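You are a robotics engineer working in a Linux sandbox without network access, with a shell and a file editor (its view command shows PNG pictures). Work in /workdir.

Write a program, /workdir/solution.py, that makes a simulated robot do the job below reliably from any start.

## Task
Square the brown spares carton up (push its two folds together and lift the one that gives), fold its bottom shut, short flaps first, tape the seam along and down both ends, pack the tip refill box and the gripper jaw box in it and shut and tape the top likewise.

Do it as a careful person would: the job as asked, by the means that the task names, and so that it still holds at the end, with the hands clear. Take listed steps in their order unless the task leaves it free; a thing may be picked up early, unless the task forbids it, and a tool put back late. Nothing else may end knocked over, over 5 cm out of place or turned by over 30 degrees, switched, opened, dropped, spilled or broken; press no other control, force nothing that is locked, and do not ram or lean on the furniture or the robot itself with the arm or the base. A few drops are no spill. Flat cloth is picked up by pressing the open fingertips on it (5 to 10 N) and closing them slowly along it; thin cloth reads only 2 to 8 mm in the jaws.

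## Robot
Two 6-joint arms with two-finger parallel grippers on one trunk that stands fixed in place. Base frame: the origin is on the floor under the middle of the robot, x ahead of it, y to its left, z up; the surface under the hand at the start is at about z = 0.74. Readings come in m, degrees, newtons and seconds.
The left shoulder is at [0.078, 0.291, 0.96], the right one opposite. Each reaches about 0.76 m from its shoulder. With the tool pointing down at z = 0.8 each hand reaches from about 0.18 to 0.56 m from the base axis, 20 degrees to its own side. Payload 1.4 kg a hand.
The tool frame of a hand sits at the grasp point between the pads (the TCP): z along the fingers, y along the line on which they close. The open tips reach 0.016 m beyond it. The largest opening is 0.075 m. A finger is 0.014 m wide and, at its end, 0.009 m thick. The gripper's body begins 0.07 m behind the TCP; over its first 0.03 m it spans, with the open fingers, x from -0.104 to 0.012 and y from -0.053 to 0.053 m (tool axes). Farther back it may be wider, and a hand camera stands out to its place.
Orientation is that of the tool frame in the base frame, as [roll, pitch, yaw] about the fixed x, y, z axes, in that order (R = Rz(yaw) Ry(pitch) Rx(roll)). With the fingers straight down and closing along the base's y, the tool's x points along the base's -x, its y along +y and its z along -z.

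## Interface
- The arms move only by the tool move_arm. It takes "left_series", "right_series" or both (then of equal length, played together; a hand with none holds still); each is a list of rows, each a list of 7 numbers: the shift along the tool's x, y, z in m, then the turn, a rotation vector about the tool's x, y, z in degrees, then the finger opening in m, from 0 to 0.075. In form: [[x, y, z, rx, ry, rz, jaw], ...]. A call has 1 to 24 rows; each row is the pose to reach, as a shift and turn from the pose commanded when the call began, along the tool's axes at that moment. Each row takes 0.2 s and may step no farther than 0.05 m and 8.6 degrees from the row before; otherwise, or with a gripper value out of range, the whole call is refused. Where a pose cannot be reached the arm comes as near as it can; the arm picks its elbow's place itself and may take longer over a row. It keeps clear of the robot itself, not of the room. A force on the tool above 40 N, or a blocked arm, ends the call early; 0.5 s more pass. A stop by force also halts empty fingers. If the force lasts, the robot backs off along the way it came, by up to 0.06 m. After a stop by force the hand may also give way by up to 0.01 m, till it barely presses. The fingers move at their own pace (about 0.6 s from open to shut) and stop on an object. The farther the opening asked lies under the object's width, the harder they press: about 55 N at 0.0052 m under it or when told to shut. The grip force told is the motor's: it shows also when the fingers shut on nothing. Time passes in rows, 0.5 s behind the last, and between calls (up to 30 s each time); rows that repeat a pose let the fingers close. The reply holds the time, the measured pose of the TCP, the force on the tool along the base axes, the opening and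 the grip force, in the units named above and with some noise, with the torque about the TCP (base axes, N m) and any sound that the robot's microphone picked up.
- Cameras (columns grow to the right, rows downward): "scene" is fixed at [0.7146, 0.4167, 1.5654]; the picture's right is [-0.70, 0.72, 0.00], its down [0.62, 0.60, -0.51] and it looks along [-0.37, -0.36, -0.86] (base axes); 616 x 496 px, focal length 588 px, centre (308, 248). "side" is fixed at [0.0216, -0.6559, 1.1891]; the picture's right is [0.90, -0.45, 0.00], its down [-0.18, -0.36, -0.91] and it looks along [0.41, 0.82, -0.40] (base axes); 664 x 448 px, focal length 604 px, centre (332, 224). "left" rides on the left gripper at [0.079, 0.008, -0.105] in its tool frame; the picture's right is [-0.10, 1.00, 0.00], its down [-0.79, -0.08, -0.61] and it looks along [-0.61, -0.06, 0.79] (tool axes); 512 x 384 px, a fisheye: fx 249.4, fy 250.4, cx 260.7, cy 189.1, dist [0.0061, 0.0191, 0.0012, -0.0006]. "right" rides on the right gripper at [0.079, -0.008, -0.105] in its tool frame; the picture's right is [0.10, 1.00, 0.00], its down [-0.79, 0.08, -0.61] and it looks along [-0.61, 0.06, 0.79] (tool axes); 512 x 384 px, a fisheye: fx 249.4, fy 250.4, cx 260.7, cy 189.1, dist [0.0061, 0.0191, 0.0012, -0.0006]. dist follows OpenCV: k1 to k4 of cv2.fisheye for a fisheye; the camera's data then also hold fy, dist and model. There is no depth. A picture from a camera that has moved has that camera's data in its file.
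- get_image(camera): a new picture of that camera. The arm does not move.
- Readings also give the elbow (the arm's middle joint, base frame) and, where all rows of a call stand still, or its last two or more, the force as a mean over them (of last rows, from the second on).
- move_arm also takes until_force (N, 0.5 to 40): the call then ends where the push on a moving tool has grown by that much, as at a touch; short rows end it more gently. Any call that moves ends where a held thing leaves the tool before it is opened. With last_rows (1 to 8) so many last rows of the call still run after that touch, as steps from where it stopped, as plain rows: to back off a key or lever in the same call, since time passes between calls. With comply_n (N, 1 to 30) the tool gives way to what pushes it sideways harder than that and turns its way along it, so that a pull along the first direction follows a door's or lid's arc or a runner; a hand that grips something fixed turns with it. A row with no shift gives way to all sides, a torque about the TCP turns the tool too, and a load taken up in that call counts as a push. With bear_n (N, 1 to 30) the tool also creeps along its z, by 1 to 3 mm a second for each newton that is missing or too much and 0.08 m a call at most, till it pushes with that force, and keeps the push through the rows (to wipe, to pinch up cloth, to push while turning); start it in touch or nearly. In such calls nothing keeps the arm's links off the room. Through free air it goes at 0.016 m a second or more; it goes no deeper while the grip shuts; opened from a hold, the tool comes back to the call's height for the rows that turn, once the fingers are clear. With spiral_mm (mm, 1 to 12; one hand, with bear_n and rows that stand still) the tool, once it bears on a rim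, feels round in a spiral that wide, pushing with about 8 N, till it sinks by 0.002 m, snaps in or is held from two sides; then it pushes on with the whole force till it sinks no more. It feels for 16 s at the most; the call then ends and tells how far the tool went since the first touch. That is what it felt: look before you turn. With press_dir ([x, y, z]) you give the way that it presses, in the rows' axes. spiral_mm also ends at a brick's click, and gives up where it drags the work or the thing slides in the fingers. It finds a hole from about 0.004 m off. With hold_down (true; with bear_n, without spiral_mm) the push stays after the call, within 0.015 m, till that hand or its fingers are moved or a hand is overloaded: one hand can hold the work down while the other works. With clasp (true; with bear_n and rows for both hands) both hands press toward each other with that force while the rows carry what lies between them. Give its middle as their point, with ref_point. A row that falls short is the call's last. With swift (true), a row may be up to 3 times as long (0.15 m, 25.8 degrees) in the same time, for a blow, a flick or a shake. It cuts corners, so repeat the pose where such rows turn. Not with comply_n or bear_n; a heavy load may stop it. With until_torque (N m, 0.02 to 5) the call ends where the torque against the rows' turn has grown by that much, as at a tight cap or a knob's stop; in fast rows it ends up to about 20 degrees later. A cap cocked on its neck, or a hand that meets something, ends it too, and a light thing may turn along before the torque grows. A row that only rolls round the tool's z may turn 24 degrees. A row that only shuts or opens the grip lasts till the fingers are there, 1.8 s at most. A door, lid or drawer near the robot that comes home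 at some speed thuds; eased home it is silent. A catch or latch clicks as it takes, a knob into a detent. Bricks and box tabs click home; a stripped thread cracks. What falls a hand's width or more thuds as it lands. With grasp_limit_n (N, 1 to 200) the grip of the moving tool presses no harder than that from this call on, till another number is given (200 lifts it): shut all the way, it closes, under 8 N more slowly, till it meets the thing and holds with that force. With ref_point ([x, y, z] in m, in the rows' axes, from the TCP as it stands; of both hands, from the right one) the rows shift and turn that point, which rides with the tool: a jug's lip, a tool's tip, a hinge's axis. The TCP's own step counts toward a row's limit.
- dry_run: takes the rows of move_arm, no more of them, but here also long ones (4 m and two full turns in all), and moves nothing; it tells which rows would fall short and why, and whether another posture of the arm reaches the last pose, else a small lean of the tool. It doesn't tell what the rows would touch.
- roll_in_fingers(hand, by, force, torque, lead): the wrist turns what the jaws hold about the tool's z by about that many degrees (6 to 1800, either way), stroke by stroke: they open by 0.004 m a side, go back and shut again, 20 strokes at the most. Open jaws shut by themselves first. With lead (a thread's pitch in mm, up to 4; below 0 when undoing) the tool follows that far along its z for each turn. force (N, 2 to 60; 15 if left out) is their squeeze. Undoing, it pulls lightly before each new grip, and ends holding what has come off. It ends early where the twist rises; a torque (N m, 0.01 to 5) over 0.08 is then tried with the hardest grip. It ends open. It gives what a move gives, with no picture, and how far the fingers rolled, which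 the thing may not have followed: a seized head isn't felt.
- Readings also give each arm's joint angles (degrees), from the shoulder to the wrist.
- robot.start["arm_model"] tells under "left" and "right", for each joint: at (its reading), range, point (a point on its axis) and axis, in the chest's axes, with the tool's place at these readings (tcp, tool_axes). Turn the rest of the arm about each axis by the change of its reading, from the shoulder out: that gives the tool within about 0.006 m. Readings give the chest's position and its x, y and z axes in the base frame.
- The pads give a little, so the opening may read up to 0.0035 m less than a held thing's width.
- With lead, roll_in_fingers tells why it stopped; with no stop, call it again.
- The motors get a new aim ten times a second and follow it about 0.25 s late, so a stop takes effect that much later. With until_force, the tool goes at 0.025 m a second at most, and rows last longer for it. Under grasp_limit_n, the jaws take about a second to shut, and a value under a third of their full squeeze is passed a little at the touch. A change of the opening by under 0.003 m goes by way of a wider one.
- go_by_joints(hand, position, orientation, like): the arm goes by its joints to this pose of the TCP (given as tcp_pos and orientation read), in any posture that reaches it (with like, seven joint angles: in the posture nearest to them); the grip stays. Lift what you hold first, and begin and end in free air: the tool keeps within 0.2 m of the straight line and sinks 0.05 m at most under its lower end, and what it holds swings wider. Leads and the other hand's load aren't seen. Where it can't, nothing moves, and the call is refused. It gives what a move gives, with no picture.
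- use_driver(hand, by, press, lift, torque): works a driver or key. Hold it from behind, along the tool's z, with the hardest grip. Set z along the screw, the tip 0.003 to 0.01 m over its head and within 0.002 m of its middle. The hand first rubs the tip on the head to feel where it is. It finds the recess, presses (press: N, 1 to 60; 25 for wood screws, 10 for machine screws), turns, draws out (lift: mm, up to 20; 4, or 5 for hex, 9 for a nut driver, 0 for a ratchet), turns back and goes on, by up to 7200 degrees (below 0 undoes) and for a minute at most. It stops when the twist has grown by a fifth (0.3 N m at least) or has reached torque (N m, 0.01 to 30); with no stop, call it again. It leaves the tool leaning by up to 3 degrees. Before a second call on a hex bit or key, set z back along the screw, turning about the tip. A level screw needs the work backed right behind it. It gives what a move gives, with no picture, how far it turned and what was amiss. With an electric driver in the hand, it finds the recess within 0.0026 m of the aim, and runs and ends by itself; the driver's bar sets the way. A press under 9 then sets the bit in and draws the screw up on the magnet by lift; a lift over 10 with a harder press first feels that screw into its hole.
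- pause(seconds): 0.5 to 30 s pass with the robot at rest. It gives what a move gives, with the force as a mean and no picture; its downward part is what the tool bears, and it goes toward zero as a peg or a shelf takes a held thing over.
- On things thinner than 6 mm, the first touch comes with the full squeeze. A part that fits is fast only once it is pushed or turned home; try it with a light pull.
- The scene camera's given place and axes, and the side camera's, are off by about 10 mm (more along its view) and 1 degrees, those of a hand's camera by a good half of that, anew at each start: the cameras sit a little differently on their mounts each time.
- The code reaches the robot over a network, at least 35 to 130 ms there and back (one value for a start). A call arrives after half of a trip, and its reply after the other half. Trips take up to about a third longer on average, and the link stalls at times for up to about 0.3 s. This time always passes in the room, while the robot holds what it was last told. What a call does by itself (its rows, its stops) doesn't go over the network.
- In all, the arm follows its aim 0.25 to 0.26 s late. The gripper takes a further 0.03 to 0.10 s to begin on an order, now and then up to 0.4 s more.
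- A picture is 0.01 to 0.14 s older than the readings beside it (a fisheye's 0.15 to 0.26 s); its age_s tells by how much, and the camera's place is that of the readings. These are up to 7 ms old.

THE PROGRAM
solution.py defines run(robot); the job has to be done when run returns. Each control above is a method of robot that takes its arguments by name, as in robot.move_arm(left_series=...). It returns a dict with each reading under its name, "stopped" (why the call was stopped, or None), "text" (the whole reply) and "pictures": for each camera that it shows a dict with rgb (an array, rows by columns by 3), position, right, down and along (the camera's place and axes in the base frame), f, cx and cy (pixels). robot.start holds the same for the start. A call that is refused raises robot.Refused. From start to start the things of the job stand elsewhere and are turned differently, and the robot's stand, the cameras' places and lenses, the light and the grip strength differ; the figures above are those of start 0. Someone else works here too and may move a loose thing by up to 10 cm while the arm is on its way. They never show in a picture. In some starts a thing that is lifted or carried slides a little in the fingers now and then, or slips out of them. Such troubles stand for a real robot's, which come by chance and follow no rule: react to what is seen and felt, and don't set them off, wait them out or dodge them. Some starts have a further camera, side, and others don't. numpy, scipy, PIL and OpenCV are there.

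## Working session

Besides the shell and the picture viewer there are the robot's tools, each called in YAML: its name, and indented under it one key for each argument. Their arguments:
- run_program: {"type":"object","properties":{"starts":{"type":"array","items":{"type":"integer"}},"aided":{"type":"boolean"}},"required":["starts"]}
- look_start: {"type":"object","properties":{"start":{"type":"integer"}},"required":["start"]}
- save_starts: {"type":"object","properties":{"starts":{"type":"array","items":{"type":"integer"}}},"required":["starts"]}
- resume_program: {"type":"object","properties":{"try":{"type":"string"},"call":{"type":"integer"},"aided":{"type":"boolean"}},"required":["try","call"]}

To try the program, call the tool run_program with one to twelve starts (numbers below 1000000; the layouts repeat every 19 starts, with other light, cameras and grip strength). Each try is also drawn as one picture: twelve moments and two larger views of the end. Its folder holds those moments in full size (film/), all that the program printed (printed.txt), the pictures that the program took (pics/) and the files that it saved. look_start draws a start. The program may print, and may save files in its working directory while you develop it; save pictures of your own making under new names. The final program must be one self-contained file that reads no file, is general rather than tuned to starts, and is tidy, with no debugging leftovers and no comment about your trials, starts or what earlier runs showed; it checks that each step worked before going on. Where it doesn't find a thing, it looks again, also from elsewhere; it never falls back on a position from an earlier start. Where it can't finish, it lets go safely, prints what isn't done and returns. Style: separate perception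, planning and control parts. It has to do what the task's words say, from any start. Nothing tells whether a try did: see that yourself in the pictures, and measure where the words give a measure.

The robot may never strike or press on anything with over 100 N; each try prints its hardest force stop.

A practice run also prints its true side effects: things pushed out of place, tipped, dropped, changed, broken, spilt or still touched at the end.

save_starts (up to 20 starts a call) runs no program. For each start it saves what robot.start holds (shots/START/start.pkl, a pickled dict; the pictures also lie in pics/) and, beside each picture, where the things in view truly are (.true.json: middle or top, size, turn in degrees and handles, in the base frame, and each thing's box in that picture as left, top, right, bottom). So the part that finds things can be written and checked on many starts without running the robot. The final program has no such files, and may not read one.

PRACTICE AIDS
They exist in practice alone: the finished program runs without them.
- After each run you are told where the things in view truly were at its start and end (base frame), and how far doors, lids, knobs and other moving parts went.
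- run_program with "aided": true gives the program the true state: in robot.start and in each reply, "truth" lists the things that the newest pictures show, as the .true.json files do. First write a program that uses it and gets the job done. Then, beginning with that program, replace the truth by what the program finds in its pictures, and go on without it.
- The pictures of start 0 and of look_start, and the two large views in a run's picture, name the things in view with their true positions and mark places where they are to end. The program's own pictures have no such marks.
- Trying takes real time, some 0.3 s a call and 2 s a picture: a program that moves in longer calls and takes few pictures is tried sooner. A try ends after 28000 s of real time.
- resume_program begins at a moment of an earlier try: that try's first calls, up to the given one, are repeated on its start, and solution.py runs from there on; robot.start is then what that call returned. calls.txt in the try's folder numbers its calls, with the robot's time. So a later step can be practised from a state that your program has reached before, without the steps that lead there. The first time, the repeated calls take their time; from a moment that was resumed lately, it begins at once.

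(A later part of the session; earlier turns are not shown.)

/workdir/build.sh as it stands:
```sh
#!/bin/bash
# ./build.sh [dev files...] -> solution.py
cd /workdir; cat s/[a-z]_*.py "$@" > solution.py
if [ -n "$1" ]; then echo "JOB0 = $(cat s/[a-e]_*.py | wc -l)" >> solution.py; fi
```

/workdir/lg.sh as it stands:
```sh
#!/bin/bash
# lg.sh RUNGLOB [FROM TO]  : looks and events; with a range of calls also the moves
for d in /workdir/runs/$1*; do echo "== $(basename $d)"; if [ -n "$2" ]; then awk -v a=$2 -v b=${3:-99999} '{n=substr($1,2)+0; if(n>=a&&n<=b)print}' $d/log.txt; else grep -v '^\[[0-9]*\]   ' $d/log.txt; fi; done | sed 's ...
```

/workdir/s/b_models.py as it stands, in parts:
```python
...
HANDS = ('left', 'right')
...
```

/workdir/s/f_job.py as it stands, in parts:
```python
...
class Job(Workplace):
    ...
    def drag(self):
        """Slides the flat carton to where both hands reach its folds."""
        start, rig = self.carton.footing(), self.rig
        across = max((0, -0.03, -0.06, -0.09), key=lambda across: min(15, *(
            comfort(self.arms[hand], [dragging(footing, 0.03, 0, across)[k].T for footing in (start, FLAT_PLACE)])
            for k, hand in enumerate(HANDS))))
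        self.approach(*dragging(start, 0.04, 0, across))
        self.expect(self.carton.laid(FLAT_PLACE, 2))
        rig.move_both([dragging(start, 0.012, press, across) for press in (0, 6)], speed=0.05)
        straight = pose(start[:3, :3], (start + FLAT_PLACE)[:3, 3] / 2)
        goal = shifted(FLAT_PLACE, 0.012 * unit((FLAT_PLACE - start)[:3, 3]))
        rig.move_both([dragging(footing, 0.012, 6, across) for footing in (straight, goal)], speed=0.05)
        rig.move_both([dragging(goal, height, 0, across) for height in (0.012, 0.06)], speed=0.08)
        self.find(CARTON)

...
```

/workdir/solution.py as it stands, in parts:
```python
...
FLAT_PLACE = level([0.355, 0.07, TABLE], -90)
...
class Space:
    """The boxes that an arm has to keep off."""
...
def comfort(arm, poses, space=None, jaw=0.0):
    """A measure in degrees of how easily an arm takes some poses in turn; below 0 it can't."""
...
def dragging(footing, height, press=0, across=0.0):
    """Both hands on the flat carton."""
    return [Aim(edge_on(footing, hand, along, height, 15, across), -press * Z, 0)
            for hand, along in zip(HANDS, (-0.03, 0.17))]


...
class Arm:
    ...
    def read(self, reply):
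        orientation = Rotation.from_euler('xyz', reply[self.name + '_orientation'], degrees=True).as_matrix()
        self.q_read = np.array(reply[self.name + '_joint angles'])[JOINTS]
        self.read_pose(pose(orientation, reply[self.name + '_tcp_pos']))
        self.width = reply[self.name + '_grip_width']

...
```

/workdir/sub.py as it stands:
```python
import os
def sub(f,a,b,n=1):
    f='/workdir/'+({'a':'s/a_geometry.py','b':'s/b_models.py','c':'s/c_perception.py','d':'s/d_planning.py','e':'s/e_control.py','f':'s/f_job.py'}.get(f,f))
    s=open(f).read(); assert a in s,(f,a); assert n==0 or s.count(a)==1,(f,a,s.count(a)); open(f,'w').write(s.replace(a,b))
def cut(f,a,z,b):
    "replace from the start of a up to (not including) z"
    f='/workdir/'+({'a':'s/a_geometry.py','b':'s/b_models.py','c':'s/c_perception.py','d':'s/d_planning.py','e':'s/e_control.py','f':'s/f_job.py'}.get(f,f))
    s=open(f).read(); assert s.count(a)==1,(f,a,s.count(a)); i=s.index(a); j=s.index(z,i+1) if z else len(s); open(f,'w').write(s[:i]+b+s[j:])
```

```bash
cd /workdir; cat s/d_planning.py
```

```text
# ======================================================================================================
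# Planning
# ======================================================================================================

WORK_AREA = np.array([(0.2, -0.28), (0.6, -0.335), (0.6, 0.325), (0.2, 0.29)])    # the hands sweep it low
PARKING = ((0.22, 0.7), (-0.65, 0.55))      # where things may be set aside
UNSEEN = [(block(0.4, 1.0, 0.58), pose(p=[0.73, 0, TABLE])), (block(0.9, 2.0, 0.14), pose(p=[0.6, 0, TABLE]))]
FLAT_PLACE = level([0.368, 0.06, TABLE], -90)
FOLDING_PLACE = level([0.355, 0, TABLE], -90)
TAPING_PLACES = [level([x, y, TABLE], yaw) for x, y, yaw in ((0.42, -0.035, -33), (0.41, -0.035, -34), (0.405, -0.035, -37))]
RELAXED = np.array([0, 10, 110, 30, 90, 0.0])
SIGHT_LINE = rot(Y, 20)                     # turns the line that a hand's camera sees best along onto the tool's z
CAMERA = np.array([0.079, 0, -0.105])
# Where a hand's camera may stand as seen from what it looks at: the distance, and pairs of an azimuth,
# counted toward the hand's side, and an elevation.
OUTER_BEARINGS = 0.42, ((180, 62), (150, 55), (180, 50), (150, 42), (-150, 50), (125, 55))
INNER_BEARINGS = 0.42, ((105, 45), (130, 45), (80, 42), (150, 55), (105, 30), (130, 30), (150, 35))
CLOSE_BEARINGS = 0.27, ((92, 30), (100, 30), (100, 40), (105, 33), (110, 28))


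class Aim:
    """A tool pose (None: stay), the force to exert there at a point in tool axes, and the jaws' opening."""

    def __init__(self, T=None, force=NONE, jaw=None, at=0.012 * Z):
        self.T, self.force, self.jaw, self.at = T, np.asarray(force, float), jaw, at


# ------------------------------------------------------------------------------------------ free ways

class Space:
    """The boxes that an arm has to keep off."""

    def __init__(self, solids):
        solids = [*solids, *ROBOT_STAND, TABLE_TOP]
        self.R = np.array([T[:3, :3] for _, T in solids])
        self.p = np.array([T[:3, 3] for _, T in solids])
        self.half = np.array([solid.half for solid, _ in solids])

    def gaps(self, spheres):
        """For each box, how far the nearest of the spheres is from it."""
        beyond = abs((spheres[None, :, :3] - self.p[:, None]) @ self.R) - self.half[:, None]
        return (length(np.maximum(beyond, 0)) + np.minimum(beyond.max(axis=2), 0) - spheres[:, 3]).min(axis=1)


def gap_between(these, those):
    """How far the spheres of two arms are apart, beyond what the robot itself keeps between them."""
    return (length(these[:, None, :3] - those[None, :, :3]) - these[:, 3:] - those[:, 3]).min() - 0.035


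def route(arm, other, goal, space, chance, clearance=0.025):
    """A way by the joints to a pose. Gives how much clearance it lacks at its worst, and its poses."""
    kinematics, obstacle = arm.kinematics, other.spheres(other.q_aim, whole=True)

    def room(q):
        spheres = arm.spheres(q)
        return np.r_[space.gaps(spheres), gap_between(spheres, obstacle)]

    start, end = arm.q_aim, kinematics.solve(goal, arm.q_aim)[0]
    room_at_start, room_at_end = room(start), room(end)

    def lack(way, limit):
        worst = 0.0
        for a, b in zip(way, way[1:]):
            for q in np.linspace(a, b, int(abs(b - a).max() / 4) + 2)[1:]:
                near_ends = np.minimum(room_at_start + 0.001 * abs(q - start).max(),
                                       room_at_end + 0.001 * abs(q - end).max())
                worst = max(worst, (np.minimum(clearance, near_ends - 0.004) - room(q)).max())
                if worst >= limit:
                    return worst
        return worst

    best = lack([start, end], 1), []
    for attempt in range(120):
        if best[0] <= 0:
            break
        vias = []
        for share in ([0.5], [0.15, 0.85])[attempt % 2]:
            T = kinematics.forward(start + (end - start) * np.clip(share + 0.2 * chance.normal(), 0, 1))
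            detour = (0.04 * SIDE[arm.name] * Y + 0.1 * Z + 0.06 * chance.normal(size=3)) * min(1, 0.25 + attempt / 40)
            via = kinematics.inverse(shifted(T, detour), start + (end - start) * share, 12)[0]
            vias.append(np.clip(via, kinematics.low + 8, kinematics.high - 8))
        best = min(best, (lack([start, *vias, end], best[0]), vias), key=lambda tried: tried[0])
    return best[0], [kinematics.forward(q) for q in best[1]] + [goal]


def comfort(arm, poses, space=None, jaw=0.0):
    """A measure in degrees of how easily an arm takes some poses in turn; below 0 it can't."""
    q, worst = RELAXED, np.inf
    for k, T in enumerate(poses):
        q, miss = arm.kinematics.inverse(T, q, 25) if k else arm.kinematics.solve(T, q)
        worst = min(worst, arm.kinematics.ease(q, miss))
        if space and worst > 0:
            worst = min(worst, 2000 * space.gaps(arm.kinematics.spheres(q, jaw)[:-UPPER_ARM]).min())
    return worst


# ------------------------------------------------------------------------------------------ viewpoints

def gaze(target, azimuth, elevation, distance, roll):
    """The tool pose from which the hand's camera looks at a point."""
    away = rot(Z, azimuth) @ rot(Y, -elevation) @ X
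    R = axes(-away, -Z) @ rot(Z, roll) @ SIGHT_LINE
    return pose(R, target + distance * away - R @ CAMERA)


def viewpoints(arm, target, space, other_arm, scene_camera, bearings=None):
    """Poses from which a hand sees a point; first those in which the arm leaves the scene camera's view free."""
    marks = target + np.array(list(product((-0.1, 0, 0.1), (-0.13, 0, 0.13), (-0.03, 0.05))))
    distance, directions = bearings or (OUTER_BEARINGS if target[1] * SIDE[arm.name] > 0.15 else INNER_BEARINGS)
    found = []
    for azimuth, elevation in directions:
        for roll in (0, 45, -45, 90):
            T = gaze(target, azimuth * SIDE[arm.name], elevation, distance, roll * SIDE[arm.name])
            q, miss = arm.kinematics.inverse(T, RELAXED, 20)
            spheres = arm.kinematics.spheres(q, JAW_OPEN)
            room = min(space.gaps(spheres[:-UPPER_ARM]).min(), gap_between(spheres, other_arm))
            if arm.kinematics.ease(q, miss) > 8 and room > 0.04:
                hidden = nearest_sphere(spheres * [1, 1, 1, 1.4], scene_camera, unit(marks - scene_camera))
                found.append(((hidden < length(marks - scene_camera)).mean() + 0.03 * len(found), T))
                break
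    return [T for _, T in sorted(found, key=lambda view: view[0])]


def at_rest(hand):
    return Aim(slanted([0.3, 0.3 * SIDE[hand], 1.0], Y * SIDE[hand], 10))


def calibration_poses(arm, other, target, space, count=9):
    """Poses from which a hand sees the flat carton, with its joints as differently bent as can be."""
    chance, side, postures = np.random.default_rng(1), SIDE[arm.name], []
    obstacle = other.spheres(other.q_aim, whole=True)
    for _ in range(250):
        azimuth, elevation, distance, roll = chance.uniform((50, 35, 0.27, -110), (200, 88, 0.38, 110))
        q, miss = arm.kinematics.inverse(gaze(target, azimuth * side, elevation, distance, roll), RELAXED, 12)
        spheres = arm.kinematics.spheres(q, JAW_OPEN)
        if (arm.kinematics.ease(q, miss) > 10 and space.gaps(spheres[:-UPPER_ARM]).min() > 0.025
                and gap_between(spheres, obstacle) > 0.045):
            postures.append(q)
    chosen = [arm.q_aim]
    for _ in range(min(count, len(postures))):
        chosen.append(max(postures, key=lambda q: length((q - chosen) * [1.5, 1.5, 1.5, 1, 1, 0.6]).min()))
    tour = [chosen.pop(0)]
    while chosen:
        tour.append(chosen.pop(int(abs(chosen - tour[-1]).max(axis=1).argmin())))
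    return [arm.kinematics.forward(q) for q in tour[1:]]


# ------------------------------------------------------------------------------------------ grasps

def fingertips(point, z, x, reach=0.010):
    """The tool pose that puts the spot this far beyond the TCP on a point."""
    R = axes(z, x)
    return pose(R, np.asarray(point) - reach * R[:, 2])


def slanted(point, out, tilt):
    """Fingertips on a point, with the hand leaning toward out and its camera outermost."""
    return fingertips(point, -unit(out) * sin(tilt) - Z * cos(tilt), unit(out))


def gun_grasp(tilt=12, turn=0, along=0.0):
    """The tool's pose in the gun's axes: on the handle close behind the roll, leaning back from it."""
    R = axes(-Z * cos(tilt) - HANDLE_WAY * sin(tilt), -HANDLE_WAY) @ rot(Z, turn)
    return pose(R, HANDLE + (along - 0.041) * HANDLE_WAY - 0.001 * Z)


def box_grasp(box, pitch, along=0.0, roll=0):
    """The tool's pose in a box's axes: across it at its top, with the hand's camera toward the box's +x."""
    return pose(rot(X, roll) @ rot(Y, pitch) @ np.diag([1, -1, -1]), [along, 0, box.size[2] / 2 - 0.002])


def turned_round(box):
    return box.at(box.T @ level(NONE, 180))


def grasp_comfort(arm, thing, grasp, space):
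    T = thing.T @ grasp
    return comfort(arm, [shifted(T, 0.06 * Z), T], space, min(thing.grip.width + 0.028, JAW_OPEN))


def best_grasp(arm, choices, space):
    """Of some triples of a cost, a thing and a grasp, the best; it is given with its comfort in place of the cost."""
    rated = [(grasp_comfort(arm, thing, grasp, space), cost, thing, grasp) for cost, thing, grasp in choices]
    ease, _, thing, grasp = max(rated, key=lambda choice: (choice[0] > 3, min(choice[0], 20) - choice[1]))
    return ease, thing, grasp


def packing_grasps(box, hand, place):
    """The grasps with which a hand fits in the carton while the box is at this place along it."""
    return [(0.3 * pitch, candidate, box_grasp(box, pitch, 0.003 - 0.0017 * pitch + SIDE[hand] * place))
            for candidate, pitch in product((box, turned_round(box)), (0, 10, 20))]


def moving_grasps(thing):
    """The grasps with which a thing can be set elsewhere."""
    if not isinstance(thing, Box):
        return [(cost, thing, gun_grasp(*way)) for cost, way in enumerate(
            ((12, 0, 0), (30, 0, 0), (0, 0, 0.01), (12, 180, 0.015), (30, 180, 0.01)))]
    return [(0.05 * abs(pitch) + 100 * along + 0.4 * abs(roll), box, box_grasp(thing, pitch, along, roll))
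            for box, pitch, along, roll in product((thing, turned_round(thing)), (-20, 0, 20, 40), (0, 0.03), (0, 15, -15))]


def footprint(*things):
    return cv2.convexHull(np.float32(np.vstack([thing.corners()[:, :2] for thing in things])))[:, 0]


def clearance(these, those):
    """About how far two convex polygons are apart; below 0 they overlap."""
    gaps = []
    for a, b in ((these, those), (those, these)):
        sides = unit(np.roll(a, -1, axis=0) - a)
        normals = np.c_[sides[:, 1], -sides[:, 0]]
        gaps.append(((b @ normals.T).min(axis=0) - (a @ normals.T).max(axis=0)).max())
    return max(gaps)


def parking_places(thing, taken, turns):
    """The thing at free places of the table, clear of the polygons taken; the nearest come first."""
    (near, far), (right, left) = PARKING
    steps = product(np.arange(-0.3, 0.31, 0.02), np.arange(-0.36, 0.37, 0.02), turns)
    for x, y, turn in sorted(steps, key=lambda step: np.hypot(*step[:2]) + 0.0005 * abs(step[2])):
        moved = thing.nudged({'x': x, 'y': y, 'yaw': turn})
        shape = footprint(moved)
        if ((shape > (near, right)) & (shape < (far, left))).all() and all(
                clearance(shape, polygon) > gap for polygon, gap in taken):
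            yield moved


# ------------------------------------------------------------------------------------------ the carton

def edge_on(footing, hand, along, height, tilt, across=0.0):
    """Shut fingers that lean out along the lying carton, with their inner edge at a place of its footing."""
    inward = SIDE[hand] * X
    middle = np.array([along, across, height]) - FINGER_THICK * (inward * cos(tilt) + Z * sin(tilt))
    return footing @ fingertips(middle, inward * sin(tilt) - Z * cos(tilt), -Y, FINGER_END)


def dragging(footing, height, press=0, across=0.0):
    """Both hands on the flat carton."""
    return [Aim(edge_on(footing, hand, along, height, 15, across), -press * Z, 0)
            for hand, along in zip(HANDS, (-0.03, 0.17))]


def rolling(carton, goal, forward):
    """Plans a quarter roll away from the robot, with the carton clasped by its short walls.

    The hands take it near its middle, forward of it by so much. Gives a function that tells the hands' aims
    for an angle, a height over the table, a gap to the walls and a squeeze, and the carton as it ends.
    """
    middle = np.mean([T[:3, 3] for _, T in carton.solids()], axis=0)
    start = level(middle, yaw_of(carton.T)) @ pose(p=-forward * Y)
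    corners, held = apply(inv(start), carton.corners()), inv(start) @ carton.T
    end = goal @ pose(p=-held[2, 3] * Y)

    def aims(angle, height, gap=0.0, squeeze=0):
        frame = between(start, end, angle / 90)
        frame[2, 3] = TABLE + 0.002 + height - (corners @ rot(X, -angle).T)[:, 2].min()
        frame = frame @ pose(rot(X, 52 - angle))
        return [Aim(frame @ slanted(-side * X * (0.116 + gap), -side * X, 49) @ pose(rot(Z, -145 * side)),
                    side * squeeze * frame[:3, 0], 0) for side in SIDE.values()]

    return aims, carton.at(end @ pose(rot(X, -90)) @ held)


def can_roll(arms, carton):
    """Whether the hands can take the lying carton for a roll, with some room left to the robot's stand."""
    aims = rolling(carton, FOLDING_PLACE, 0.01)[0](0, 0.01, 0.01)
    return all(comfort(arms[hand], [aim.T, shifted(aim.T, -0.017 * X)], Space([])) > 3 for hand, aim in zip(HANDS, aims))


def carrying(arms, carton, goal):
    """Plans to clasp the carton high on two walls and set it down at a goal.

    Gives a function that tells the hands' aims for a share of the way, a height, a gap and a squeeze.
    """
    start = carton.rim()
    end = shifted(goal, (start[2, 3] - TABLE) * Z)
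    axis = 0 if abs(wrapped(yaw_of(start) + 90)) < 45 else 1
    space = Space(carton.solids())

    def aim(hand, style, share, height=0.0, gap=0.0, squeeze=0):
        frame = between(start, end, share)
        out = frame[:3, axis] * np.sign(start[1, axis]) * SIDE[hand]
        point = frame[:3, 3] + out * ((LONG, WIDE)[axis] / 2 + 0.011 + gap) + Z * (height - 0.018)
        return Aim(slanted(point, rot(Z, style[0]) @ out, 48) @ pose(rot(Z, style[1])), -squeeze * out, 0)

    def ease(hand, style):
        return min(comfort(arms[hand], [aim(hand, style, share, 0.02, 0.02).T for share in (0, 1)]) - 15,
                   comfort(arms[hand], [aim(hand, style, 0, 0, 0.006).T], space))

    styles = list(product((-50, -35, -20, 0, 20, 35, 50), (-135, -90, -45, 45, 90, 135, 180)))
    best = {hand: max(styles, key=lambda style: ease(hand, style)) for hand in HANDS}
    return lambda *place, **more: [aim(hand, best[hand], *place, **more) for hand in HANDS]


def flap_axes(inward, angle):
    """The direction along a flap at this angle, and that out of its outer face."""
    return Z * cos(angle) + inward * sin(angle), Z * sin(angle) - inward * cos(angle)


def on_short_flap(rim, hand, angle, push=0, gap=0.0):
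    """Shut fingers on the outside of the short flap on a hand's side."""
    inward = SIDE[hand] * X
    along, out = flap_axes(inward, angle)
    point = -inward * LONG / 2 - Z * BOARD + along * (0.058 - 0.00004 * angle) + out * (BOARD + 0.005 + gap)
    tilt = np.interp(angle, (-30, 0, 90, 150), (60, 55, 40, 20))
    return Aim(rim @ slanted(point, -inward, tilt), -push * rim[:3, :3] @ out, 0)


def in_short_flap(rim, hand, angle, push=0, gap=0.0, height=0.0):
    """Shut fingers on the inside of the short flap on a hand's side, which is bent out by this angle."""
    inward = SIDE[hand] * X
    along, out = flap_axes(inward, -angle)
    point = -inward * (LONG / 2 - (FINGER_THICK + gap) * cos(angle)) + along * 0.055
    point = point + Z * (0.004 * sin(angle) - BOARD + height)
    return Aim(rim @ fingertips(point, -Z, -Y, 0.012), push * rim[:3, :3] @ out, 0)


def on_long_flap(rim, wall, angle, push=0, gap=0.0, radius=0.052):
    """Shut fingers on the outside of a long flap: the right hand's on the front one, the left hand's on the back one."""
    inward, place, lean, tilt, thick = {'front': (Y, -0.055, -Y, 57, 0.006),
                                        'back': (-Y, -0.03, 0.9 * Y - X, 50, 0.006 + 0.004 * cos(angle))}[wall]
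    along, out = flap_axes(inward, angle)
    point = X * place - inward * WIDE / 2 + along * radius + out * (BOARD + thick + gap)
    return Aim(rim @ slanted(point, lean, tilt), -push * rim[:3, :3] @ out, 0)


def astride_back_flap(rim, across, height, jaw, pull=0):
    """The left hand with a finger on either side of the back flap; the inner one keeps the short flap down."""
    return Aim(rim @ slanted([-0.06, across, height], -X, 50), -pull * rim[:3, 1], jaw)


def against_front_wall(rim, gap, push=0):
    return Aim(rim @ slanted([-0.03, -0.08 - gap, -0.012], -Y, 57), push * rim[:3, 1], 0)


def pinching(rim, hand, height, jaw, wall=90):
    """The left hand round the upright back flap, or the right hand round the front flap."""
    side = SIDE[hand]
    point = side * np.array([WIDE / 2 * cos(wall) - 0.04, WIDE / 2 * sin(wall) + BOARD / 2, 0]) + Z * (0.048 + height)
    return Aim(rim @ slanted(point, -side * X, 35), jaw=jaw)


def on_both_flaps(rim, angle, press=0, height=0.0):
    """The left hand with a finger on either long flap."""
    along, out = flap_axes(-Y, angle)
    finger = Y * WIDE / 2 + 0.047 * along + out * [0, 0.008, 0.009]
    return Aim(rim @ slanted([-0.06, 0, finger[2] + height], -X, 25), -press * Z, 2 * finger[1] - FINGER_THICK)


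def beside_seam(rim, along, across, height=0.0, press=0):
    """The left hand on the shut back flap, with its elbow out of the tape gun's way."""
    point = [along, across, BOARD + 0.008 + height]
    return Aim(rim @ fingertips(point, 0.33 * X - 0.53 * Y - Z, rot(Z, 108) @ -X, 0.012), -press * Z, 0)


def gun_on_seam(rim, along, height, lean):
    """The gun with its roller over the seam, leading toward the left wall; its handle leans that way."""
    return rim @ pose(rot(Y, -lean) @ np.column_stack([X, Z, -Y]), [along, 0, BOARD + height])


def taping_place(leaflets):
    """The first of some handy places at which the gun keeps clear of the leaflet, or else the clearest."""
    def gap(place):
        spheres = placed_spheres(gun_on_seam(shifted(place, 0.105 * Z), 0.135, -0.05, -8), GUN_SPHERES)
        return Space(solids_of(leaflets)).gaps(spheres)[:-len(ROBOT_STAND) - 1].min(initial=0.02)

    return max(TAPING_PLACES, key=gap)


def beside_box(carton, hand, across, height, tilt, pitch=0):
    """Shut fingers in the carton, with their tips this high over its floor."""
    R = rot(X, -tilt) @ rot(Z, 180 * (hand == 'left')) @ rot(Y, pitch) @ np.diag([1, -1, -1])
    return Aim(floor_of(carton) @ pose(R, [0, across, height]) @ pose(p=-FINGER_END * Z), jaw=0)


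def floor_of(carton):
    return level([*carton.T[:2, 3], TABLE + 0.0085], yaw_of(carton.T))


def in_carton(carton, box, hand, along, across, height, tilt, pitch):
    """The pose of a box this high over the floor of the carton."""
    rise = box.size[2] / 2 * cos(tilt) + box.size[1] / 2 * abs(sin(tilt)) + height
    return floor_of(carton) @ pose(rot(X, -tilt) @ rot(Z, 180 * (hand == 'left')) @ rot(Y, pitch), [along, across, rise])
```

```bash
cd /workdir; cat s/e_control.py; cat lgs.sh; ls runs | tail -12
```

```text
# ======================================================================================================
# Control
# ======================================================================================================

STIFFNESS = np.array([75.0, 85, 80, 10, 12, 10])            # N m for each radian
FRICTION = np.array([0.35, 1.1, 1.0, 1.35, 1.15, 1.35])     # how far each joint trails its command
BACKLASH = np.array([0.15, 0, 0, 0.5, 0.35, 0.65])          # how far each joint trails its reading
SETTLED = np.array([0.17, 0.2, 0.2, 0.4, 0.4, 0.9])
ROW_TIME, ROW_SHIFT, ROW_TURN, ROWS = 0.2, 0.047, 8.2, 24

Load = namedtuple('Load', 'name grasp grip origin')


class Interrupted(Exception):
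    """A motion was stopped, or something isn't as expected; the step may be tried again."""


class Arm:
    """What is known of one arm. Commands lead the aim by what the soft joints lose to friction and load."""

    def __init__(self, name, start):
        self.name = name
        self.kinematics = Kinematics(start['arm_model'][name], np.array(start['chest position']))
        self.offsets, self.load = np.zeros(6), None
        self.read(start)
        self.jaw = JAW_OPEN
        self.forget_command()

    def read(self, reply):
        orientation = Rotation.from_euler('xyz', reply[self.name + '_orientation'], degrees=True).as_matrix()
        self.q_read = np.array(reply[self.name + '_joint angles'])[JOINTS]
        self.read_pose(pose(orientation, reply[self.name + '_tcp_pos']))
        self.width = reply[self.name + '_grip_width']

    def read_pose(self, T):
        self.reading, self.q_read = T, self.kinematics.inverse(T, self.q_read, 3)[0]

    @property
    def q(self):
        return self.q_read + self.offsets - BACKLASH * self.ways

    @property
    def T(self):
        return self.kinematics.forward(self.q)

    def forget_command(self):
        """After a stop the robot's commanded pose is the one that it reads."""
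        self.ways, self.wrench, self.trim = np.zeros((3, 6))
        self.commanded, self.aim, self.q_aim = self.reading, self.T, self.q

    def set_offsets(self, offsets):
        self.q_aim, self.offsets = self.q_aim + offsets - self.offsets, offsets
        self.aim = self.kinematics.forward(self.q_aim)

    def spheres(self, q, whole=False):
        """The arm's spheres in a posture, with those of what it holds."""
        spheres = self.kinematics.spheres(q, self.jaw)[:None if whole else -UPPER_ARM]
        if self.load is None:
            return spheres
        return np.vstack([spheres, placed_spheres(self.kinematics.forward(q) @ inv(self.load.grasp), self.load.grip.spheres)])

    def command_for(self, T, wrench):
        """Takes a new aim and gives the pose to command for it."""
        q = self.kinematics.inverse(T, self.q_aim)[0]
        self.ways = np.clip(self.ways + (q - self.q_aim) / 0.4, -1, 1)
        self.q_aim, self.aim, self.wrench = q, T, wrench
        if self.load is not None:
            lever = apply(T @ inv(self.load.grasp), self.load.grip.balance) - T[:3, 3]
            wrench = wrench + np.r_[Z, np.cross(lever, Z)] * self.load.grip.weight
        lead = np.degrees(self.kinematics.jacobian(q)[1].T @ wrench / STIFFNESS) + (FRICTION + BACKLASH) * self.ways
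        q = q - self.offsets + lead + self.trim
        return self.kinematics.forward(np.clip(q, self.kinematics.low + 2, self.kinematics.high - 2))

    def nudge(self):
        """The pose to command so that the joints make up what they miss; one that turns back is led gently."""
        miss = self.q_aim - self.q
        way = np.where(abs(miss) > SETTLED, np.sign(miss), 0)
        self.trim = np.where(way * self.ways > 0.9, self.trim + 0.8 * miss, np.where(way, -0.45 * FRICTION * way, self.trim))
        self.ways = np.where(way, way, self.ways)
        return self.command_for(self.aim, self.wrench)

    def error(self):
        """How far the fingertips are from their aim."""
        return apply(self.T, 0.014 * Z) - apply(self.aim, 0.014 * Z)


class Rig:
    """Moves both arms through aims."""

    def __init__(self, robot):
        self.robot, self.sounds, self.adrift, self.chance = robot, '', set(), np.random.default_rng(0)
        self.arms = {hand: Arm(hand, robot.start) for hand in HANDS}

    def _take(self, reply):
        self.sounds += str(reply.get('heard', ''))
        for arm in self.arms.values():
            arm.read(reply)

    def heard(self):
        """The sounds since this was last asked."""
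        sounds, self.sounds = self.sounds, ''
        return sounds

    def move(self, left=None, right=None, speed=0.15, turn=None, rows=1, hold=0, by_joints=False, **options):
        """Takes each hand through its poses or aims in step with the other; every leg lasts so many rows or more."""
        paths = {hand: [aim if isinstance(aim, Aim) else Aim(aim) for aim in (path if isinstance(path, list) else [path])]
                 for hand, path in zip(HANDS, (left, right)) if path is not None}
        turn = turn or np.clip(40 * speed, 2, 6)
        plan = {hand: [] for hand in paths}
        for i in range(max(map(len, paths.values()))):
            legs = {hand: self._leg(self.arms[hand], path[min(i, len(path) - 1)], by_joints) for hand, path in paths.items()}
            count = max(rows, *(int(np.ceil(max(shift / speed / ROW_TIME, bend / turn, change / 4) - 0.01))
                                for _, shift, bend, change in legs.values()))
            for hand, (along, *_) in legs.items():
                arm = self.arms[hand]
                plan[hand] += [(arm.command_for(*along(k / count)), arm.jaw) for k in range(1, count + 1)]
        self._play({hand: steps + steps[-1:] * hold for hand, steps in plan.items()}, **options)

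    def move_both(self, pairs, **options):
        self.move(*map(list, zip(*pairs)), **options)

    @staticmethod
    def _leg(arm, aim, by_joints):
        """A function that gives pose and wrench along the way to an aim; its length, its turn and its change of force."""
        start, first, q = arm.aim, arm.wrench, arm.q_aim
        end = start if aim.T is None else aim.T
        last = np.r_[aim.force, np.cross(end[:3, :3] @ aim.at, aim.force)]
        shift, bend = apart(start, end)
        swing = arm.kinematics.solve(end, q)[0] - q if by_joints else np.zeros(6)
        if aim.jaw is not None:
            arm.jaw = aim.jaw
        if shift > 0.004 or bend > 2:
            arm.trim = np.zeros(6)

        def along(share):
            T = arm.kinematics.forward(q + swing * share) if by_joints and share < 1 else between(start, end, share)
            return T, first + (last - first) * share

        return along, shift, max(bend, abs(swing).max()), length((last - first)[:3])

    def _play(self, plan, **options):
        rows, before = {hand: [] for hand in plan}, {hand: self.arms[hand].commanded for hand in plan}
        for steps in zip(*plan.values()):
            spans = [apart(before[hand], T) for hand, (T, _) in zip(plan, steps)]
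            count = int(max(max(shift / ROW_SHIFT, bend / ROW_TURN) for shift, bend in spans)) + 1
            for hand, (T, jaw) in zip(plan, steps):
                rows[hand] += [(between(before[hand], T, k / count), jaw) for k in range(1, count + 1)]
                before[hand] = T
        for first in range(0, max(map(len, rows.values())), ROWS):
            series = {}
            for hand in rows:
                arm, part = self.arms[hand], rows[hand][first:first + ROWS]
                series[hand + '_series'] = [[*untwist(inv(arm.commanded) @ T).tolist(), float(np.clip(jaw, 0, JAW_OPEN))]
                                            for T, jaw in part]
                arm.commanded = part[-1][0]
            reply = self.robot.move_arm(**series, **options)
            self._take(reply)
            if reply['stopped']:
                self._restart(HANDS, 'now the measured one' not in reply['stopped'])
                raise Interrupted(reply['stopped'])
            if 'out of reach' in reply['text']:
                miss = max(length(self.arms[hand].error()) for hand in plan)
                self._restart(plan, True)
                if miss > 0.015:
                    raise Interrupted('a pose was out of reach')
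                return

    def _restart(self, hands, in_doubt):
        """After a call that ended early, goes on from where the hands are."""
        for hand in hands:
            self.arms[hand].forget_command()
            if in_doubt:
                self.adrift.add(hand)
        self.anchor()

    def anchor(self):
        """Where a commanded pose is in doubt, commands the hand's aim outright."""
        for arm in map(self.arms.get, sorted(self.adrift)):
            T = arm.command_for(arm.aim, arm.wrench)
            orientation = Rotation.from_matrix(T[:3, :3]).as_euler('xyz', degrees=True)
            try:
                self._take(self.robot.go_by_joints(hand=arm.name, position=T[:3, 3].tolist(),
                                                   orientation=orientation.tolist(),
                                                   like=np.insert(arm.q_read, 2, 0).tolist()))
            except self.robot.Refused:
                continue
            arm.commanded = T
            self.adrift.remove(arm.name)

    def settle(self, *hands):
        """Nudges free hands till they are within 2 mm of their aims."""
        for _ in range(3):
            plan = {arm.name: [(arm.nudge(), arm.jaw)] for arm in map(self.arms.get, hands) if length(arm.error()) > 0.002}
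            if plan:
                self._play(plan)

    def travel(self, space, left=None, right=None):
        """Takes the hands to their aims through free air, one after the other."""
        goals = {hand: aim if isinstance(aim, Aim) else Aim(aim) for hand, aim in zip(HANDS, (left, right))
                 if aim is not None}
        goals = {hand: aim for hand, aim in goals.items() if aim.jaw is not None or not np.allclose(aim.T, self.arms[hand].aim)}
        while goals:
            routes = {}
            for hand, aim in goals.items():
                arm = self.arms[hand]
                arm.jaw = arm.jaw if aim.jaw is None else aim.jaw
                routes[hand] = route(arm, self.arms[OTHER[hand]], aim.T, space, self.chance)
                if routes[hand][0] <= 0:
                    break
            hand = min(routes, key=lambda name: routes[name][0])
            del goals[hand]
            self.move(**{hand: routes[hand][1]}, speed=0.15 if self.arms[hand].load else 0.2, by_joints=True,
                      hold=int(not goals))
        self.anchor()

    def pause(self, seconds):
        self._take(self.robot.pause(seconds=seconds))
#!/bin/bash
W=600 /workdir/lg.sh "$@" | sed 's/<[a-z_]*:[0-9]*//; s/hand out of reach, approached as far as the arm can: row [0-9, ]*(row/OOR(/g; s/the arm would meet the//g; s/; the commanded pose is now.*//; s/ 0,0,0,0 0,0,0,0//' | cut -c1-${C:-170}
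055_start2
056_start2
057_start2
058_start2
059_start2
060_start2
061_start2
062_start3
062_start5
062_start6
062_start8
063_start0
```

```bash
cd /workdir; python3 - <<'E'
from sub import *
sub('f',"""        across = max((0, -0.03, -0.06, -0.09), key=lambda across: min(15, *(
            comfort(self.arms[hand], [dragging(footing, 0.03, 0, across)[k].T for footing in (start, FLAT_PLACE)])
            for k, hand in enumerate(HANDS))))""","""        across = max((0, -0.03, 0.03, -0.06, -0.09), key=lambda across: min(15, *(
            comfort(self.arms[hand], [dragging(footing, 0.03, 0, across)[k].T for footing in (start, FLAT_PLACE)], Space([]))
            for k, hand in enumerate(HANDS))))""")
E
cat s/b_models.py | sed -n 1,311p | grep -n "ROBOT_STAND\|TABLE_TOP\|UPPER_ARM" ; echo "INTS=7" > tmp/x.py; ./build.sh dev.py tmp/x.py; python3 -c "import ast;ast.parse(open('solution.py').read())"
```

```text
15:UPPER_ARM = 6                               # how many spheres stand for the upper arm
100:        links += [(*P[2], 0.06)] + [(*(P[1] + (P[2] - P[1]) * t), 0.045) for t in np.linspace(0.8, 0, UPPER_ARM - 1)]
144:ROBOT_STAND = [(block(0.326, 0.88, 0.116), pose(p=[0, 0, 0.8])), (block(0.06, 0.06, 0.8), pose(p=[-0.035, 0, 1.2])),
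147:TABLE_TOP = (block(0.9, 2.0, 0.2), pose(p=[0.6, 0, TABLE - 0.1]))
```

run_program:
  starts: [3,5,6,8]
  aided: true

```text
start 3: the program ran to its end; ended at 1188 s after 610 calls; force stops 0; side effects: none; picture: runs/064_start3/film.png
truly, at the start (base frame, m): brown spares carton middle [0.419, 0.138, 0.742], turned -124.0 degrees; tip refill box middle [0.438, 0.363, 0.761], turned 97.0 degrees; brown spares carton inside top [0.383, 0.163, 0.813], turned -124.0 degrees; gripper jaw box middle [0.518, -0.272, 0.758], turned 24.0 degrees; blue tape gun middle [0.33, -0.279, 0.769], turned -82.0 degrees; brown spares carton right top flap middle [0.389, -0.053, 0.744], turned to -0.0 degrees (shut 90.0, open 0.0); brown spares carton back top flap middle [0.412, -0.027, 0.751], turned to 0.0 degrees (shut 90.0, open 0.0); brown spares carton left bottom flap middle [0.371, 0.213, 0.748], turned to 0.0 degrees (shut 90.0, open 0.0); brown spares carton right wall middle [0.32, -0.007, 0.744], turned to 2.0 degrees (shut 90.0, open 0.0)
truly, at the end (base frame, m): brown spares carton middle [0.444, 0.004, 0.792], turned -91.0 degrees; tip refill box middle [0.427, 0.376, 0.761], turned 97.0 degrees; brown spares carton inside top [0.372, 0.005, 0.748], turned -91.0 degrees; gripper jaw box middle [0.485, -0.328, 0.758], turned -7.0 degrees; brown spares carton right top flap middle [0.371, -0.119, 0.872], turned to -22.8 degrees (shut 90.0, open 0.0); brown spares carton left top flap middle [0.373, 0.124, 0.872], turned to -24.6 degrees (shut 90.0, open 0.0); brown spares carton right wall middle [0.371, -0.105, 0.792], turned to 87.2 degrees (shut 90.0, open 0.0); blue tape gun middle [0.334, -0.439, 0.769], turned -80.0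 degrees; brown spares carton left wall middle [0.374, 0.109, 0.792], turned to 87.2 degrees (shut 90.0, open 0.0); brown spares carton back top flap middle [0.301, 0.0, 0.879], turned to 1.0 degrees (shut 90.0, open 0.0); brown spares carton front top flap middle [0.444, 0.004, 0.879], turned to 0.6 degrees (shut 90.0, open 0.0); brown spares carton left bottom flap middle [0.375, 0.073, 0.749], turned to 94.9 degrees (shut 90.0, open 0.0); brown spares carton back wall middle [0.301, 0.0, 0.792], turned to 92.8 degrees (shut 90.0, open 0.0); brown spares carton back bottom flap middle [0.336, -0.001, 0.742], turned to 90.1 degrees (shut 90.0, open 0.0); brown spares carton front bottom flap middle [0.409, 0.005, 0.742], turned to 90.3 degrees (shut 90.0, open 0.0)
truly, parts that move: brown spares carton right top flap turns from 90 (shut) to 0 (open) degrees: -0 at the start, -44.2 to -0 on the way, -22.8 at the end; brown spares carton back top flap turns from 90 (shut) to 0 (open) degrees: 0 at the start, -0.5 to 6.5 on the way, 1 at the end; brown spares carton left bottom flap turns from 90 (shut) to 0 (open) degrees: 0 at the start, 0 to 161.2 on the way, 94.9 at the end; brown spares carton right wall turns from 90 (shut) to 0 (open) degrees: 2 at the start, 2 to 135 on the way, 87.2 at the end; brown spares carton front bottom flap turns from 90 (shut) to 0 (open) degrees: 0 at the start, 0 to 90.5 on the way, 90.3 at the end; brown spares carton left wall turns from 90 (shut) to 0 (open) degrees: 2 at the start, 2 to 135 on the way, 87.2 at the end; brown spares carton back bottom flap turns from 90 (shut) to 0 (open) degrees: 0 at the start, -1.4 to 90.5 on the way, 90.1 at the end; brown spares carton left top flap turns from 90 (shut) to 0 (open) degrees: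 0 at the start, -47.1 to 0 on the way, -24.6 at the end
[253] INTERRUPTED fold_short_flaps:506<fold_flaps:477 a short flap sprang back
[417] tape [100. 100.  70.]
[536] INTERRUPTED confirm:80<pack:677 the carton has moved
[548] INTERRUPTED confirm:80<pack:677 the carton has moved
[559] INTERRUPTED confirm:80<pack:677 the carton has moved
[571] INTERRUPTED confirm:80<pack:677 the carton has moved
[583] INTERRUPTED confirm:80<pack:677 the carton has moved
[594] INTERRUPTED confirm:80<pack:677 the carton has moved
Gave up: the carton has moved. Not done: pack the tip refill box; push it to one side; pack the gripper jaw box; fold the top shut and tape it; take the hands away.
[610] END 1188s cpu 275

start 5: the program ran to its end; ended at 1437 s after 745 calls; force stops 0; side effects: none; picture: runs/064_start5/film.png
truly, at the start (base frame, m): brown spares carton middle [0.302, 0.032, 0.742], turned -68.0 degrees; tip refill box middle [0.41, 0.257, 0.761], turned -146.0 degrees; brown spares carton inside top [0.26, 0.015, 0.813], turned -68.0 degrees; gripper jaw box middle [0.416, -0.334, 0.758], turned -77.0 degrees; brown spares carton back bottom flap middle [0.273, -0.13, 0.751], turned to 0.0 degrees (shut 90.0, open 0.0); brown spares carton right bottom flap middle [0.29, -0.161, 0.744], turned to -0.0 degrees (shut 90.0, open 0.0); brown spares carton back wall middle [0.354, -0.098, 0.751], turned to 178.0 degrees (shut 90.0, open 0.0); brown spares carton right wall middle [0.367, -0.131, 0.744], turned to 2.0 degrees (shut 90.0, open 0.0); brown spares carton back top flap middle [0.434, -0.066, 0.751], turned to 0.0 degrees (shut 90.0, open 0.0); brown spares carton right top flap middle [0.443, -0.1, 0.744], turned to -0.0 degrees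 (shut 90.0, open 0.0); brown spares carton front bottom flap middle [0.222, 0.0, 0.742], turned to 0.0 degrees (shut 90.0, open 0.0); brown spares carton left bottom flap middle [0.212, 0.034, 0.748], turned to 0.0 degrees (shut 90.0, open 0.0); brown spares carton left wall middle [0.289, 0.064, 0.748], turned to 2.0 degrees (shut 90.0, open 0.0); brown spares carton front top flap middle [0.382, 0.064, 0.742], turned to 0.0 degrees (shut 90.0, open 0.0); plunger middle [0.46, 0.816, 0.778], turned -90.0 degrees; brown spares carton left top flap middle [0.365, 0.095, 0.748], turned to 0.0 degrees (shut 90.0, open 0.0)
truly, at the end (base frame, m): brown spares carton middle [0.469, 0.033, 0.792], turned -33.0 degrees; tip refill box middle [0.386, -0.051, 0.768], turned 148.0 degrees; brown spares carton inside top [0.431, -0.028, 0.748], turned -33.0 degrees; gripper jaw box middle [0.431, 0.004, 0.765], turned 145.0 degrees; blue tape gun middle [0.323, -0.453, 0.769], turned -95.0 degrees; brown spares carton back top flap middle [0.414, -0.06, 0.843], turned to 89.5 degrees (shut 90.0, open 0.0); brown spares carton back wall middle [0.395, -0.09, 0.792], turned to 91.5 degrees (shut 90.0, open 0.0); brown spares carton right top flap middle [0.492, -0.068, 0.836], turned to 95.3 degrees (shut 90.0, open 0.0); brown spares carton left top flap middle [0.373, 0.01, 0.839], turned to 90.0 degrees (shut 90.0, open 0.0); brown spares carton left wall middle [0.342, 0.029, 0.792], turned to 88.5 degrees (shut 90.0, open 0.0); brown spares carton front top flap middle [0.45, 0.003, 0.843], turned to 90.3 degrees (shut 90.0, open 0.0); brown spares carton right wall middle [0.522, -0.087, 0.792], turned to 88.5 degrees (shut 90.0, open 0.0); brown spares carton back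 bottom flap middle [0.414, -0.06, 0.742], turned to 90.0 degrees (shut 90.0, open 0.0); brown spares carton left bottom flap middle [0.373, 0.01, 0.745], turned to 89.7 degrees (shut 90.0, open 0.0); brown spares carton front bottom flap middle [0.45, 0.003, 0.742], turned to 90.0 degrees (shut 90.0, open 0.0)
truly, parts that move: brown spares carton back bottom flap turns from 90 (shut) to 0 (open) degrees: 0 at the start, -1.2 to 90.5 on the way, 90 at the end; brown spares carton right bottom flap turns from 90 (shut) to 0 (open) degrees: -0 at the start, -0 to 159.4 on the way, 89.7 at the end; brown spares carton back wall turns from 90 (shut) to 0 (open) degrees: 178 at the start, 45 to 178 on the way, 91.5 at the end; brown spares carton right wall turns from 90 (shut) to 0 (open) degrees: 2 at the start, 2 to 135 on the way, 88.5 at the end; brown spares carton back top flap turns from 90 (shut) to 0 (open) degrees: 0 at the start, -2.7 to 90.1 on the way, 89.5 at the end; brown spares carton right top flap turns from 90 (shut) to 0 (open) degrees: -0 at the start, -39.9 to 160.2 on the way, 95.3 at the end; brown spares carton front bottom flap turns from 90 (shut) to 0 (open) degrees: 0 at the start, -1.5 to 90.5 on the way, 90 at the end; brown spares carton left bottom flap turns from 90 (shut) to 0 (open) degrees: 0 at the start, 0 to 159.8 on the way, 89.7 at the end
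[161] INTERRUPTED square_up:288 the carton did not open
[209] INTERRUPTED square_up:288 the carton did not open
[435] tape [100. 100. 100.]
[743] tape [100. 100. 100.]
The carton is packed, shut and taped.
[745] END 1437s cpu 298

start 6: the program ran to its end; ended at 1497 s after 708 calls; force stops 0; side effects: none; picture: runs/064_start6/film.png
truly, at the start (base frame, m): brown spares carton middle [0.315, 0.13, 0.742], turned -102.0 degrees; tip refill box middle [0.46, 0.464, 0.761], turned -58.0 degrees; brown spares carton inside top [0.272, 0.139, 0.813], turned -102.0 degrees; gripper jaw box middle [0.447, -0.165, 0.758], turned 159.0 degrees; blue tape gun middle [0.28, -0.279, 0.769], turned -82.0 degrees; brown spares carton right top flap middle [0.361, -0.058, 0.744], turned to -0.0 degrees (shut 90.0, open 0.0); brown spares carton right wall middle [0.28, -0.041, 0.744], turned to 2.0 degrees (shut 90.0, open 0.0); brown spares carton back top flap middle [0.372, -0.024, 0.751], turned to 0.0 degrees (shut 90.0, open 0.0); brown spares carton back wall middle [0.287, -0.007, 0.751], turned to 178.0 degrees (shut 90.0, open 0.0); brown spares carton right bottom flap middle [0.199, -0.024, 0.744], turned to -0.0 degrees (shut 90.0, open 0.0); brown spares carton left bottom flap middle [0.242, 0.181, 0.748], turned to 0.0 degrees (shut 90.0, open 0.0); brown spares carton back bottom flap middle [0.202, 0.011, 0.751], turned to 0.0 degrees (shut 90.0, open 0.0)
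truly, at the end (base frame, m): brown spares carton middle [0.44, 0.038, 0.792], turned -36.0 degrees; tip refill box middle [0.351, -0.039, 0.768], turned 145.0 degrees; brown spares carton inside top [0.398, -0.02, 0.748], turned -36.0 degrees; gripper jaw box middle [0.403, 0.009, 0.765], turned -39.0 degrees; blue tape gun middle [0.281, -0.281, 0.769], turned -81.0 degrees; brown spares carton back top flap middle [0.379, -0.052, 0.843], turned to 90.2 degrees (shut 90.0, open 0.0); brown spares carton back wall middle [0.358, -0.081, 0.792], turned to 91.6 degrees (shut 90.0, open 0.0); brown spares carton right top flap middle [0.457, -0.064, 0.834], turned to 97.7 degrees (shut 90.0, open 0.0); brown spares carton left top flap middle [0.342, 0.021, 0.839], turned to 90.0 degrees (shut 90.0, open 0.0); brown spares carton left wall middle [0.313, 0.041, 0.792], turned to 88.4 degrees (shut 90.0, open 0.0); brown spares carton right wall middle [0.486, -0.085, 0.792], turned to 88.4 degrees (shut 90.0, open 0.0); brown spares carton front top flap middle [0.419, 0.009, 0.843], turned to 90.3 degrees (shut 90.0, open 0.0); brown spares carton back bottom flap middle [0.379, -0.052, 0.742], turned to 90.0 degrees (shut 90.0, open 0.0); brown spares carton left bottom flap middle [0.342, 0.021, 0.745], turned to 89.7 degrees (shut 90.0, open 0.0); brown spares carton front bottom flap middle [0.419, 0.009, 0.742], turned to 90.0 degrees (shut 90.0, open 0.0)
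truly, parts that move: brown spares carton right top flap turns from 90 (shut) to 0 (open) degrees: -0 at the start, -41.1 to 161.1 on the way, 97.7 at the end; brown spares carton right wall turns from 90 (shut) to 0 (open) degrees: 2 at the start, 2 to 135 on the way, 88.4 at the end; brown spares carton back top flap turns from 90 (shut) to 0 (open) degrees: 0 at the start, -1.9 to 90.5 on the way, 90.2 at the end; brown spares carton back wall turns from 90 (shut) to 0 (open) degrees: 178 at the start, 45 to 178 on the way, 91.6 at the end; brown spares carton right bottom flap turns from 90 (shut) to 0 (open) degrees: -0 at the start, -0 to 159.5 on the way, 89.7 at the end; brown spares carton left bottom flap turns from 90 (shut) to 0 (open) degrees: 0 at the start, 0 to 160.5 on the way, 89.7 at the end; brown spares carton back bottom flap turns from 90 (shut) to 0 (open) degrees: 0 at the start, -1.5 to 90.5 on the way, 90 at the end; brown spares carton left wall turns from 90 (shut) to 0 (open) degrees: 2 at the start, 2 to 135 on the way, 88.4 at the end
[344] tape [100. 100. 100.]
[462] INTERRUPTED confirm:80<pack:677 the carton has moved
[548] INTERRUPTED fold_short_flaps:506<fold_flaps:477 a short flap sprang back
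[568] INTERRUPTED fold_short_flaps:506<fold_flaps:477 a short flap sprang back
[706] tape [100. 100. 100.]
The carton is packed, shut and taped.
[708] END 1497s cpu 464

start 8: the program ran to its end; ended at 1388 s after 740 calls; force stops 0; side effects: none; picture: runs/064_start8/film.png
truly, at the start (base frame, m): brown spares carton middle [0.428, -0.026, 0.742], turned -57.0 degrees; tip refill box middle [0.516, 0.189, 0.761], turned -163.0 degrees; brown spares carton inside top [0.39, -0.05, 0.813], turned -57.0 degrees; gripper jaw box middle [0.71, -0.278, 0.758], turned -119.0 degrees; blue tape gun middle [0.38, -0.429, 0.769], turned -82.0 degrees; plunger middle [0.56, 0.816, 0.778], turned -90.0 degrees; brown spares carton right bottom flap middle [0.452, -0.218, 0.744], turned to -0.0 degrees (shut 90.0, open 0.0); drive bar middle [0.385, 0.875, 0.761], turned -90.0 degrees; brown spares carton back bottom flap middle [0.43, -0.191, 0.751], turned to 0.0 degrees (shut 90.0, open 0.0); plate rest middle [0.42, 0.875, 0.748], turned -90.0 degrees; clamp plate middle [0.455, 0.875, 0.759], turned -90.0 degrees
truly, at the end (base frame, m): brown spares carton middle [0.467, 0.034, 0.792], turned -34.0 degrees; tip refill box middle [0.379, -0.046, 0.768], turned 146.0 degrees; brown spares carton inside top [0.428, -0.026, 0.748], turned -34.0 degrees; gripper jaw box middle [0.427, 0.004, 0.765], turned -33.0 degrees; blue tape gun middle [0.376, -0.432, 0.769], turned -82.0 degrees; brown spares carton back top flap middle [0.41, -0.058, 0.843], turned to 90.0 degrees (shut 90.0, open 0.0); brown spares carton back wall middle [0.391, -0.088, 0.792], turned to 91.5 degrees (shut 90.0, open 0.0); brown spares carton right top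 flap middle [0.488, -0.067, 0.836], turned to 95.8 degrees (shut 90.0, open 0.0); brown spares carton left top flap middle [0.37, 0.013, 0.839], turned to 90.0 degrees (shut 90.0, open 0.0); brown spares carton left wall middle [0.34, 0.032, 0.792], turned to 88.5 degrees (shut 90.0, open 0.0); brown spares carton right wall middle [0.518, -0.086, 0.792], turned to 88.5 degrees (shut 90.0, open 0.0); brown spares carton front top flap middle [0.448, 0.004, 0.843], turned to 90.3 degrees (shut 90.0, open 0.0); brown spares carton back bottom flap middle [0.41, -0.058, 0.742], turned to 90.0 degrees (shut 90.0, open 0.0); brown spares carton left bottom flap middle [0.37, 0.013, 0.745], turned to 89.7 degrees (shut 90.0, open 0.0); brown spares carton front bottom flap middle [0.448, 0.004, 0.742], turned to 90.0 degrees (shut 90.0, open 0.0)
truly, parts that move: brown spares carton right bottom flap turns from 90 (shut) to 0 (open) degrees: -0 at the start, -0 to 160 on the way, 89.7 at the end; brown spares carton back bottom flap turns from 90 (shut) to 0 (open) degrees: 0 at the start, -1.1 to 90.5 on the way, 90 at the end; brown spares carton left wall turns from 90 (shut) to 0 (open) degrees: 2 at the start, 2 to 135 on the way, 88.5 at the end; brown spares carton left bottom flap turns from 90 (shut) to 0 (open) degrees: 0 at the start, 0 to 160.3 on the way, 89.7 at the end; brown spares carton front bottom flap turns from 90 (shut) to 0 (open) degrees: 0 at the start, -2.4 to 90.5 on the way, 90 at the end; brown spares carton left top flap turns from 90 (shut) to 0 (open) degrees: 0 at the start, -45.9 to 133.8 on the way, 90 at the end; brown spares carton front top flap turns from 90 (shut) to 0 (open) degrees: 0 at the start, -1 to 90.4 on the way, 90.3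 at the end; brown spares carton back wall turns from 90 (shut) to 0 (open) degrees: 178 at the start, 45 to 178 on the way, 91.5 at the end
[98] INTERRUPTED go:134<put:172 stopped in row 2 (right hand): the held thing left the tool; the commanded pose is now the measured one
[115] INTERRUPTED go:134<put:172 stopped in row 3 (right hand): the held thing left the tool; the commanded pose is now the measured one
[386] tape [100. 100. 100.]
[738] tape [100.  95. 100.]
The carton is packed, shut and taped.
[740] END 1388s cpu 347
```

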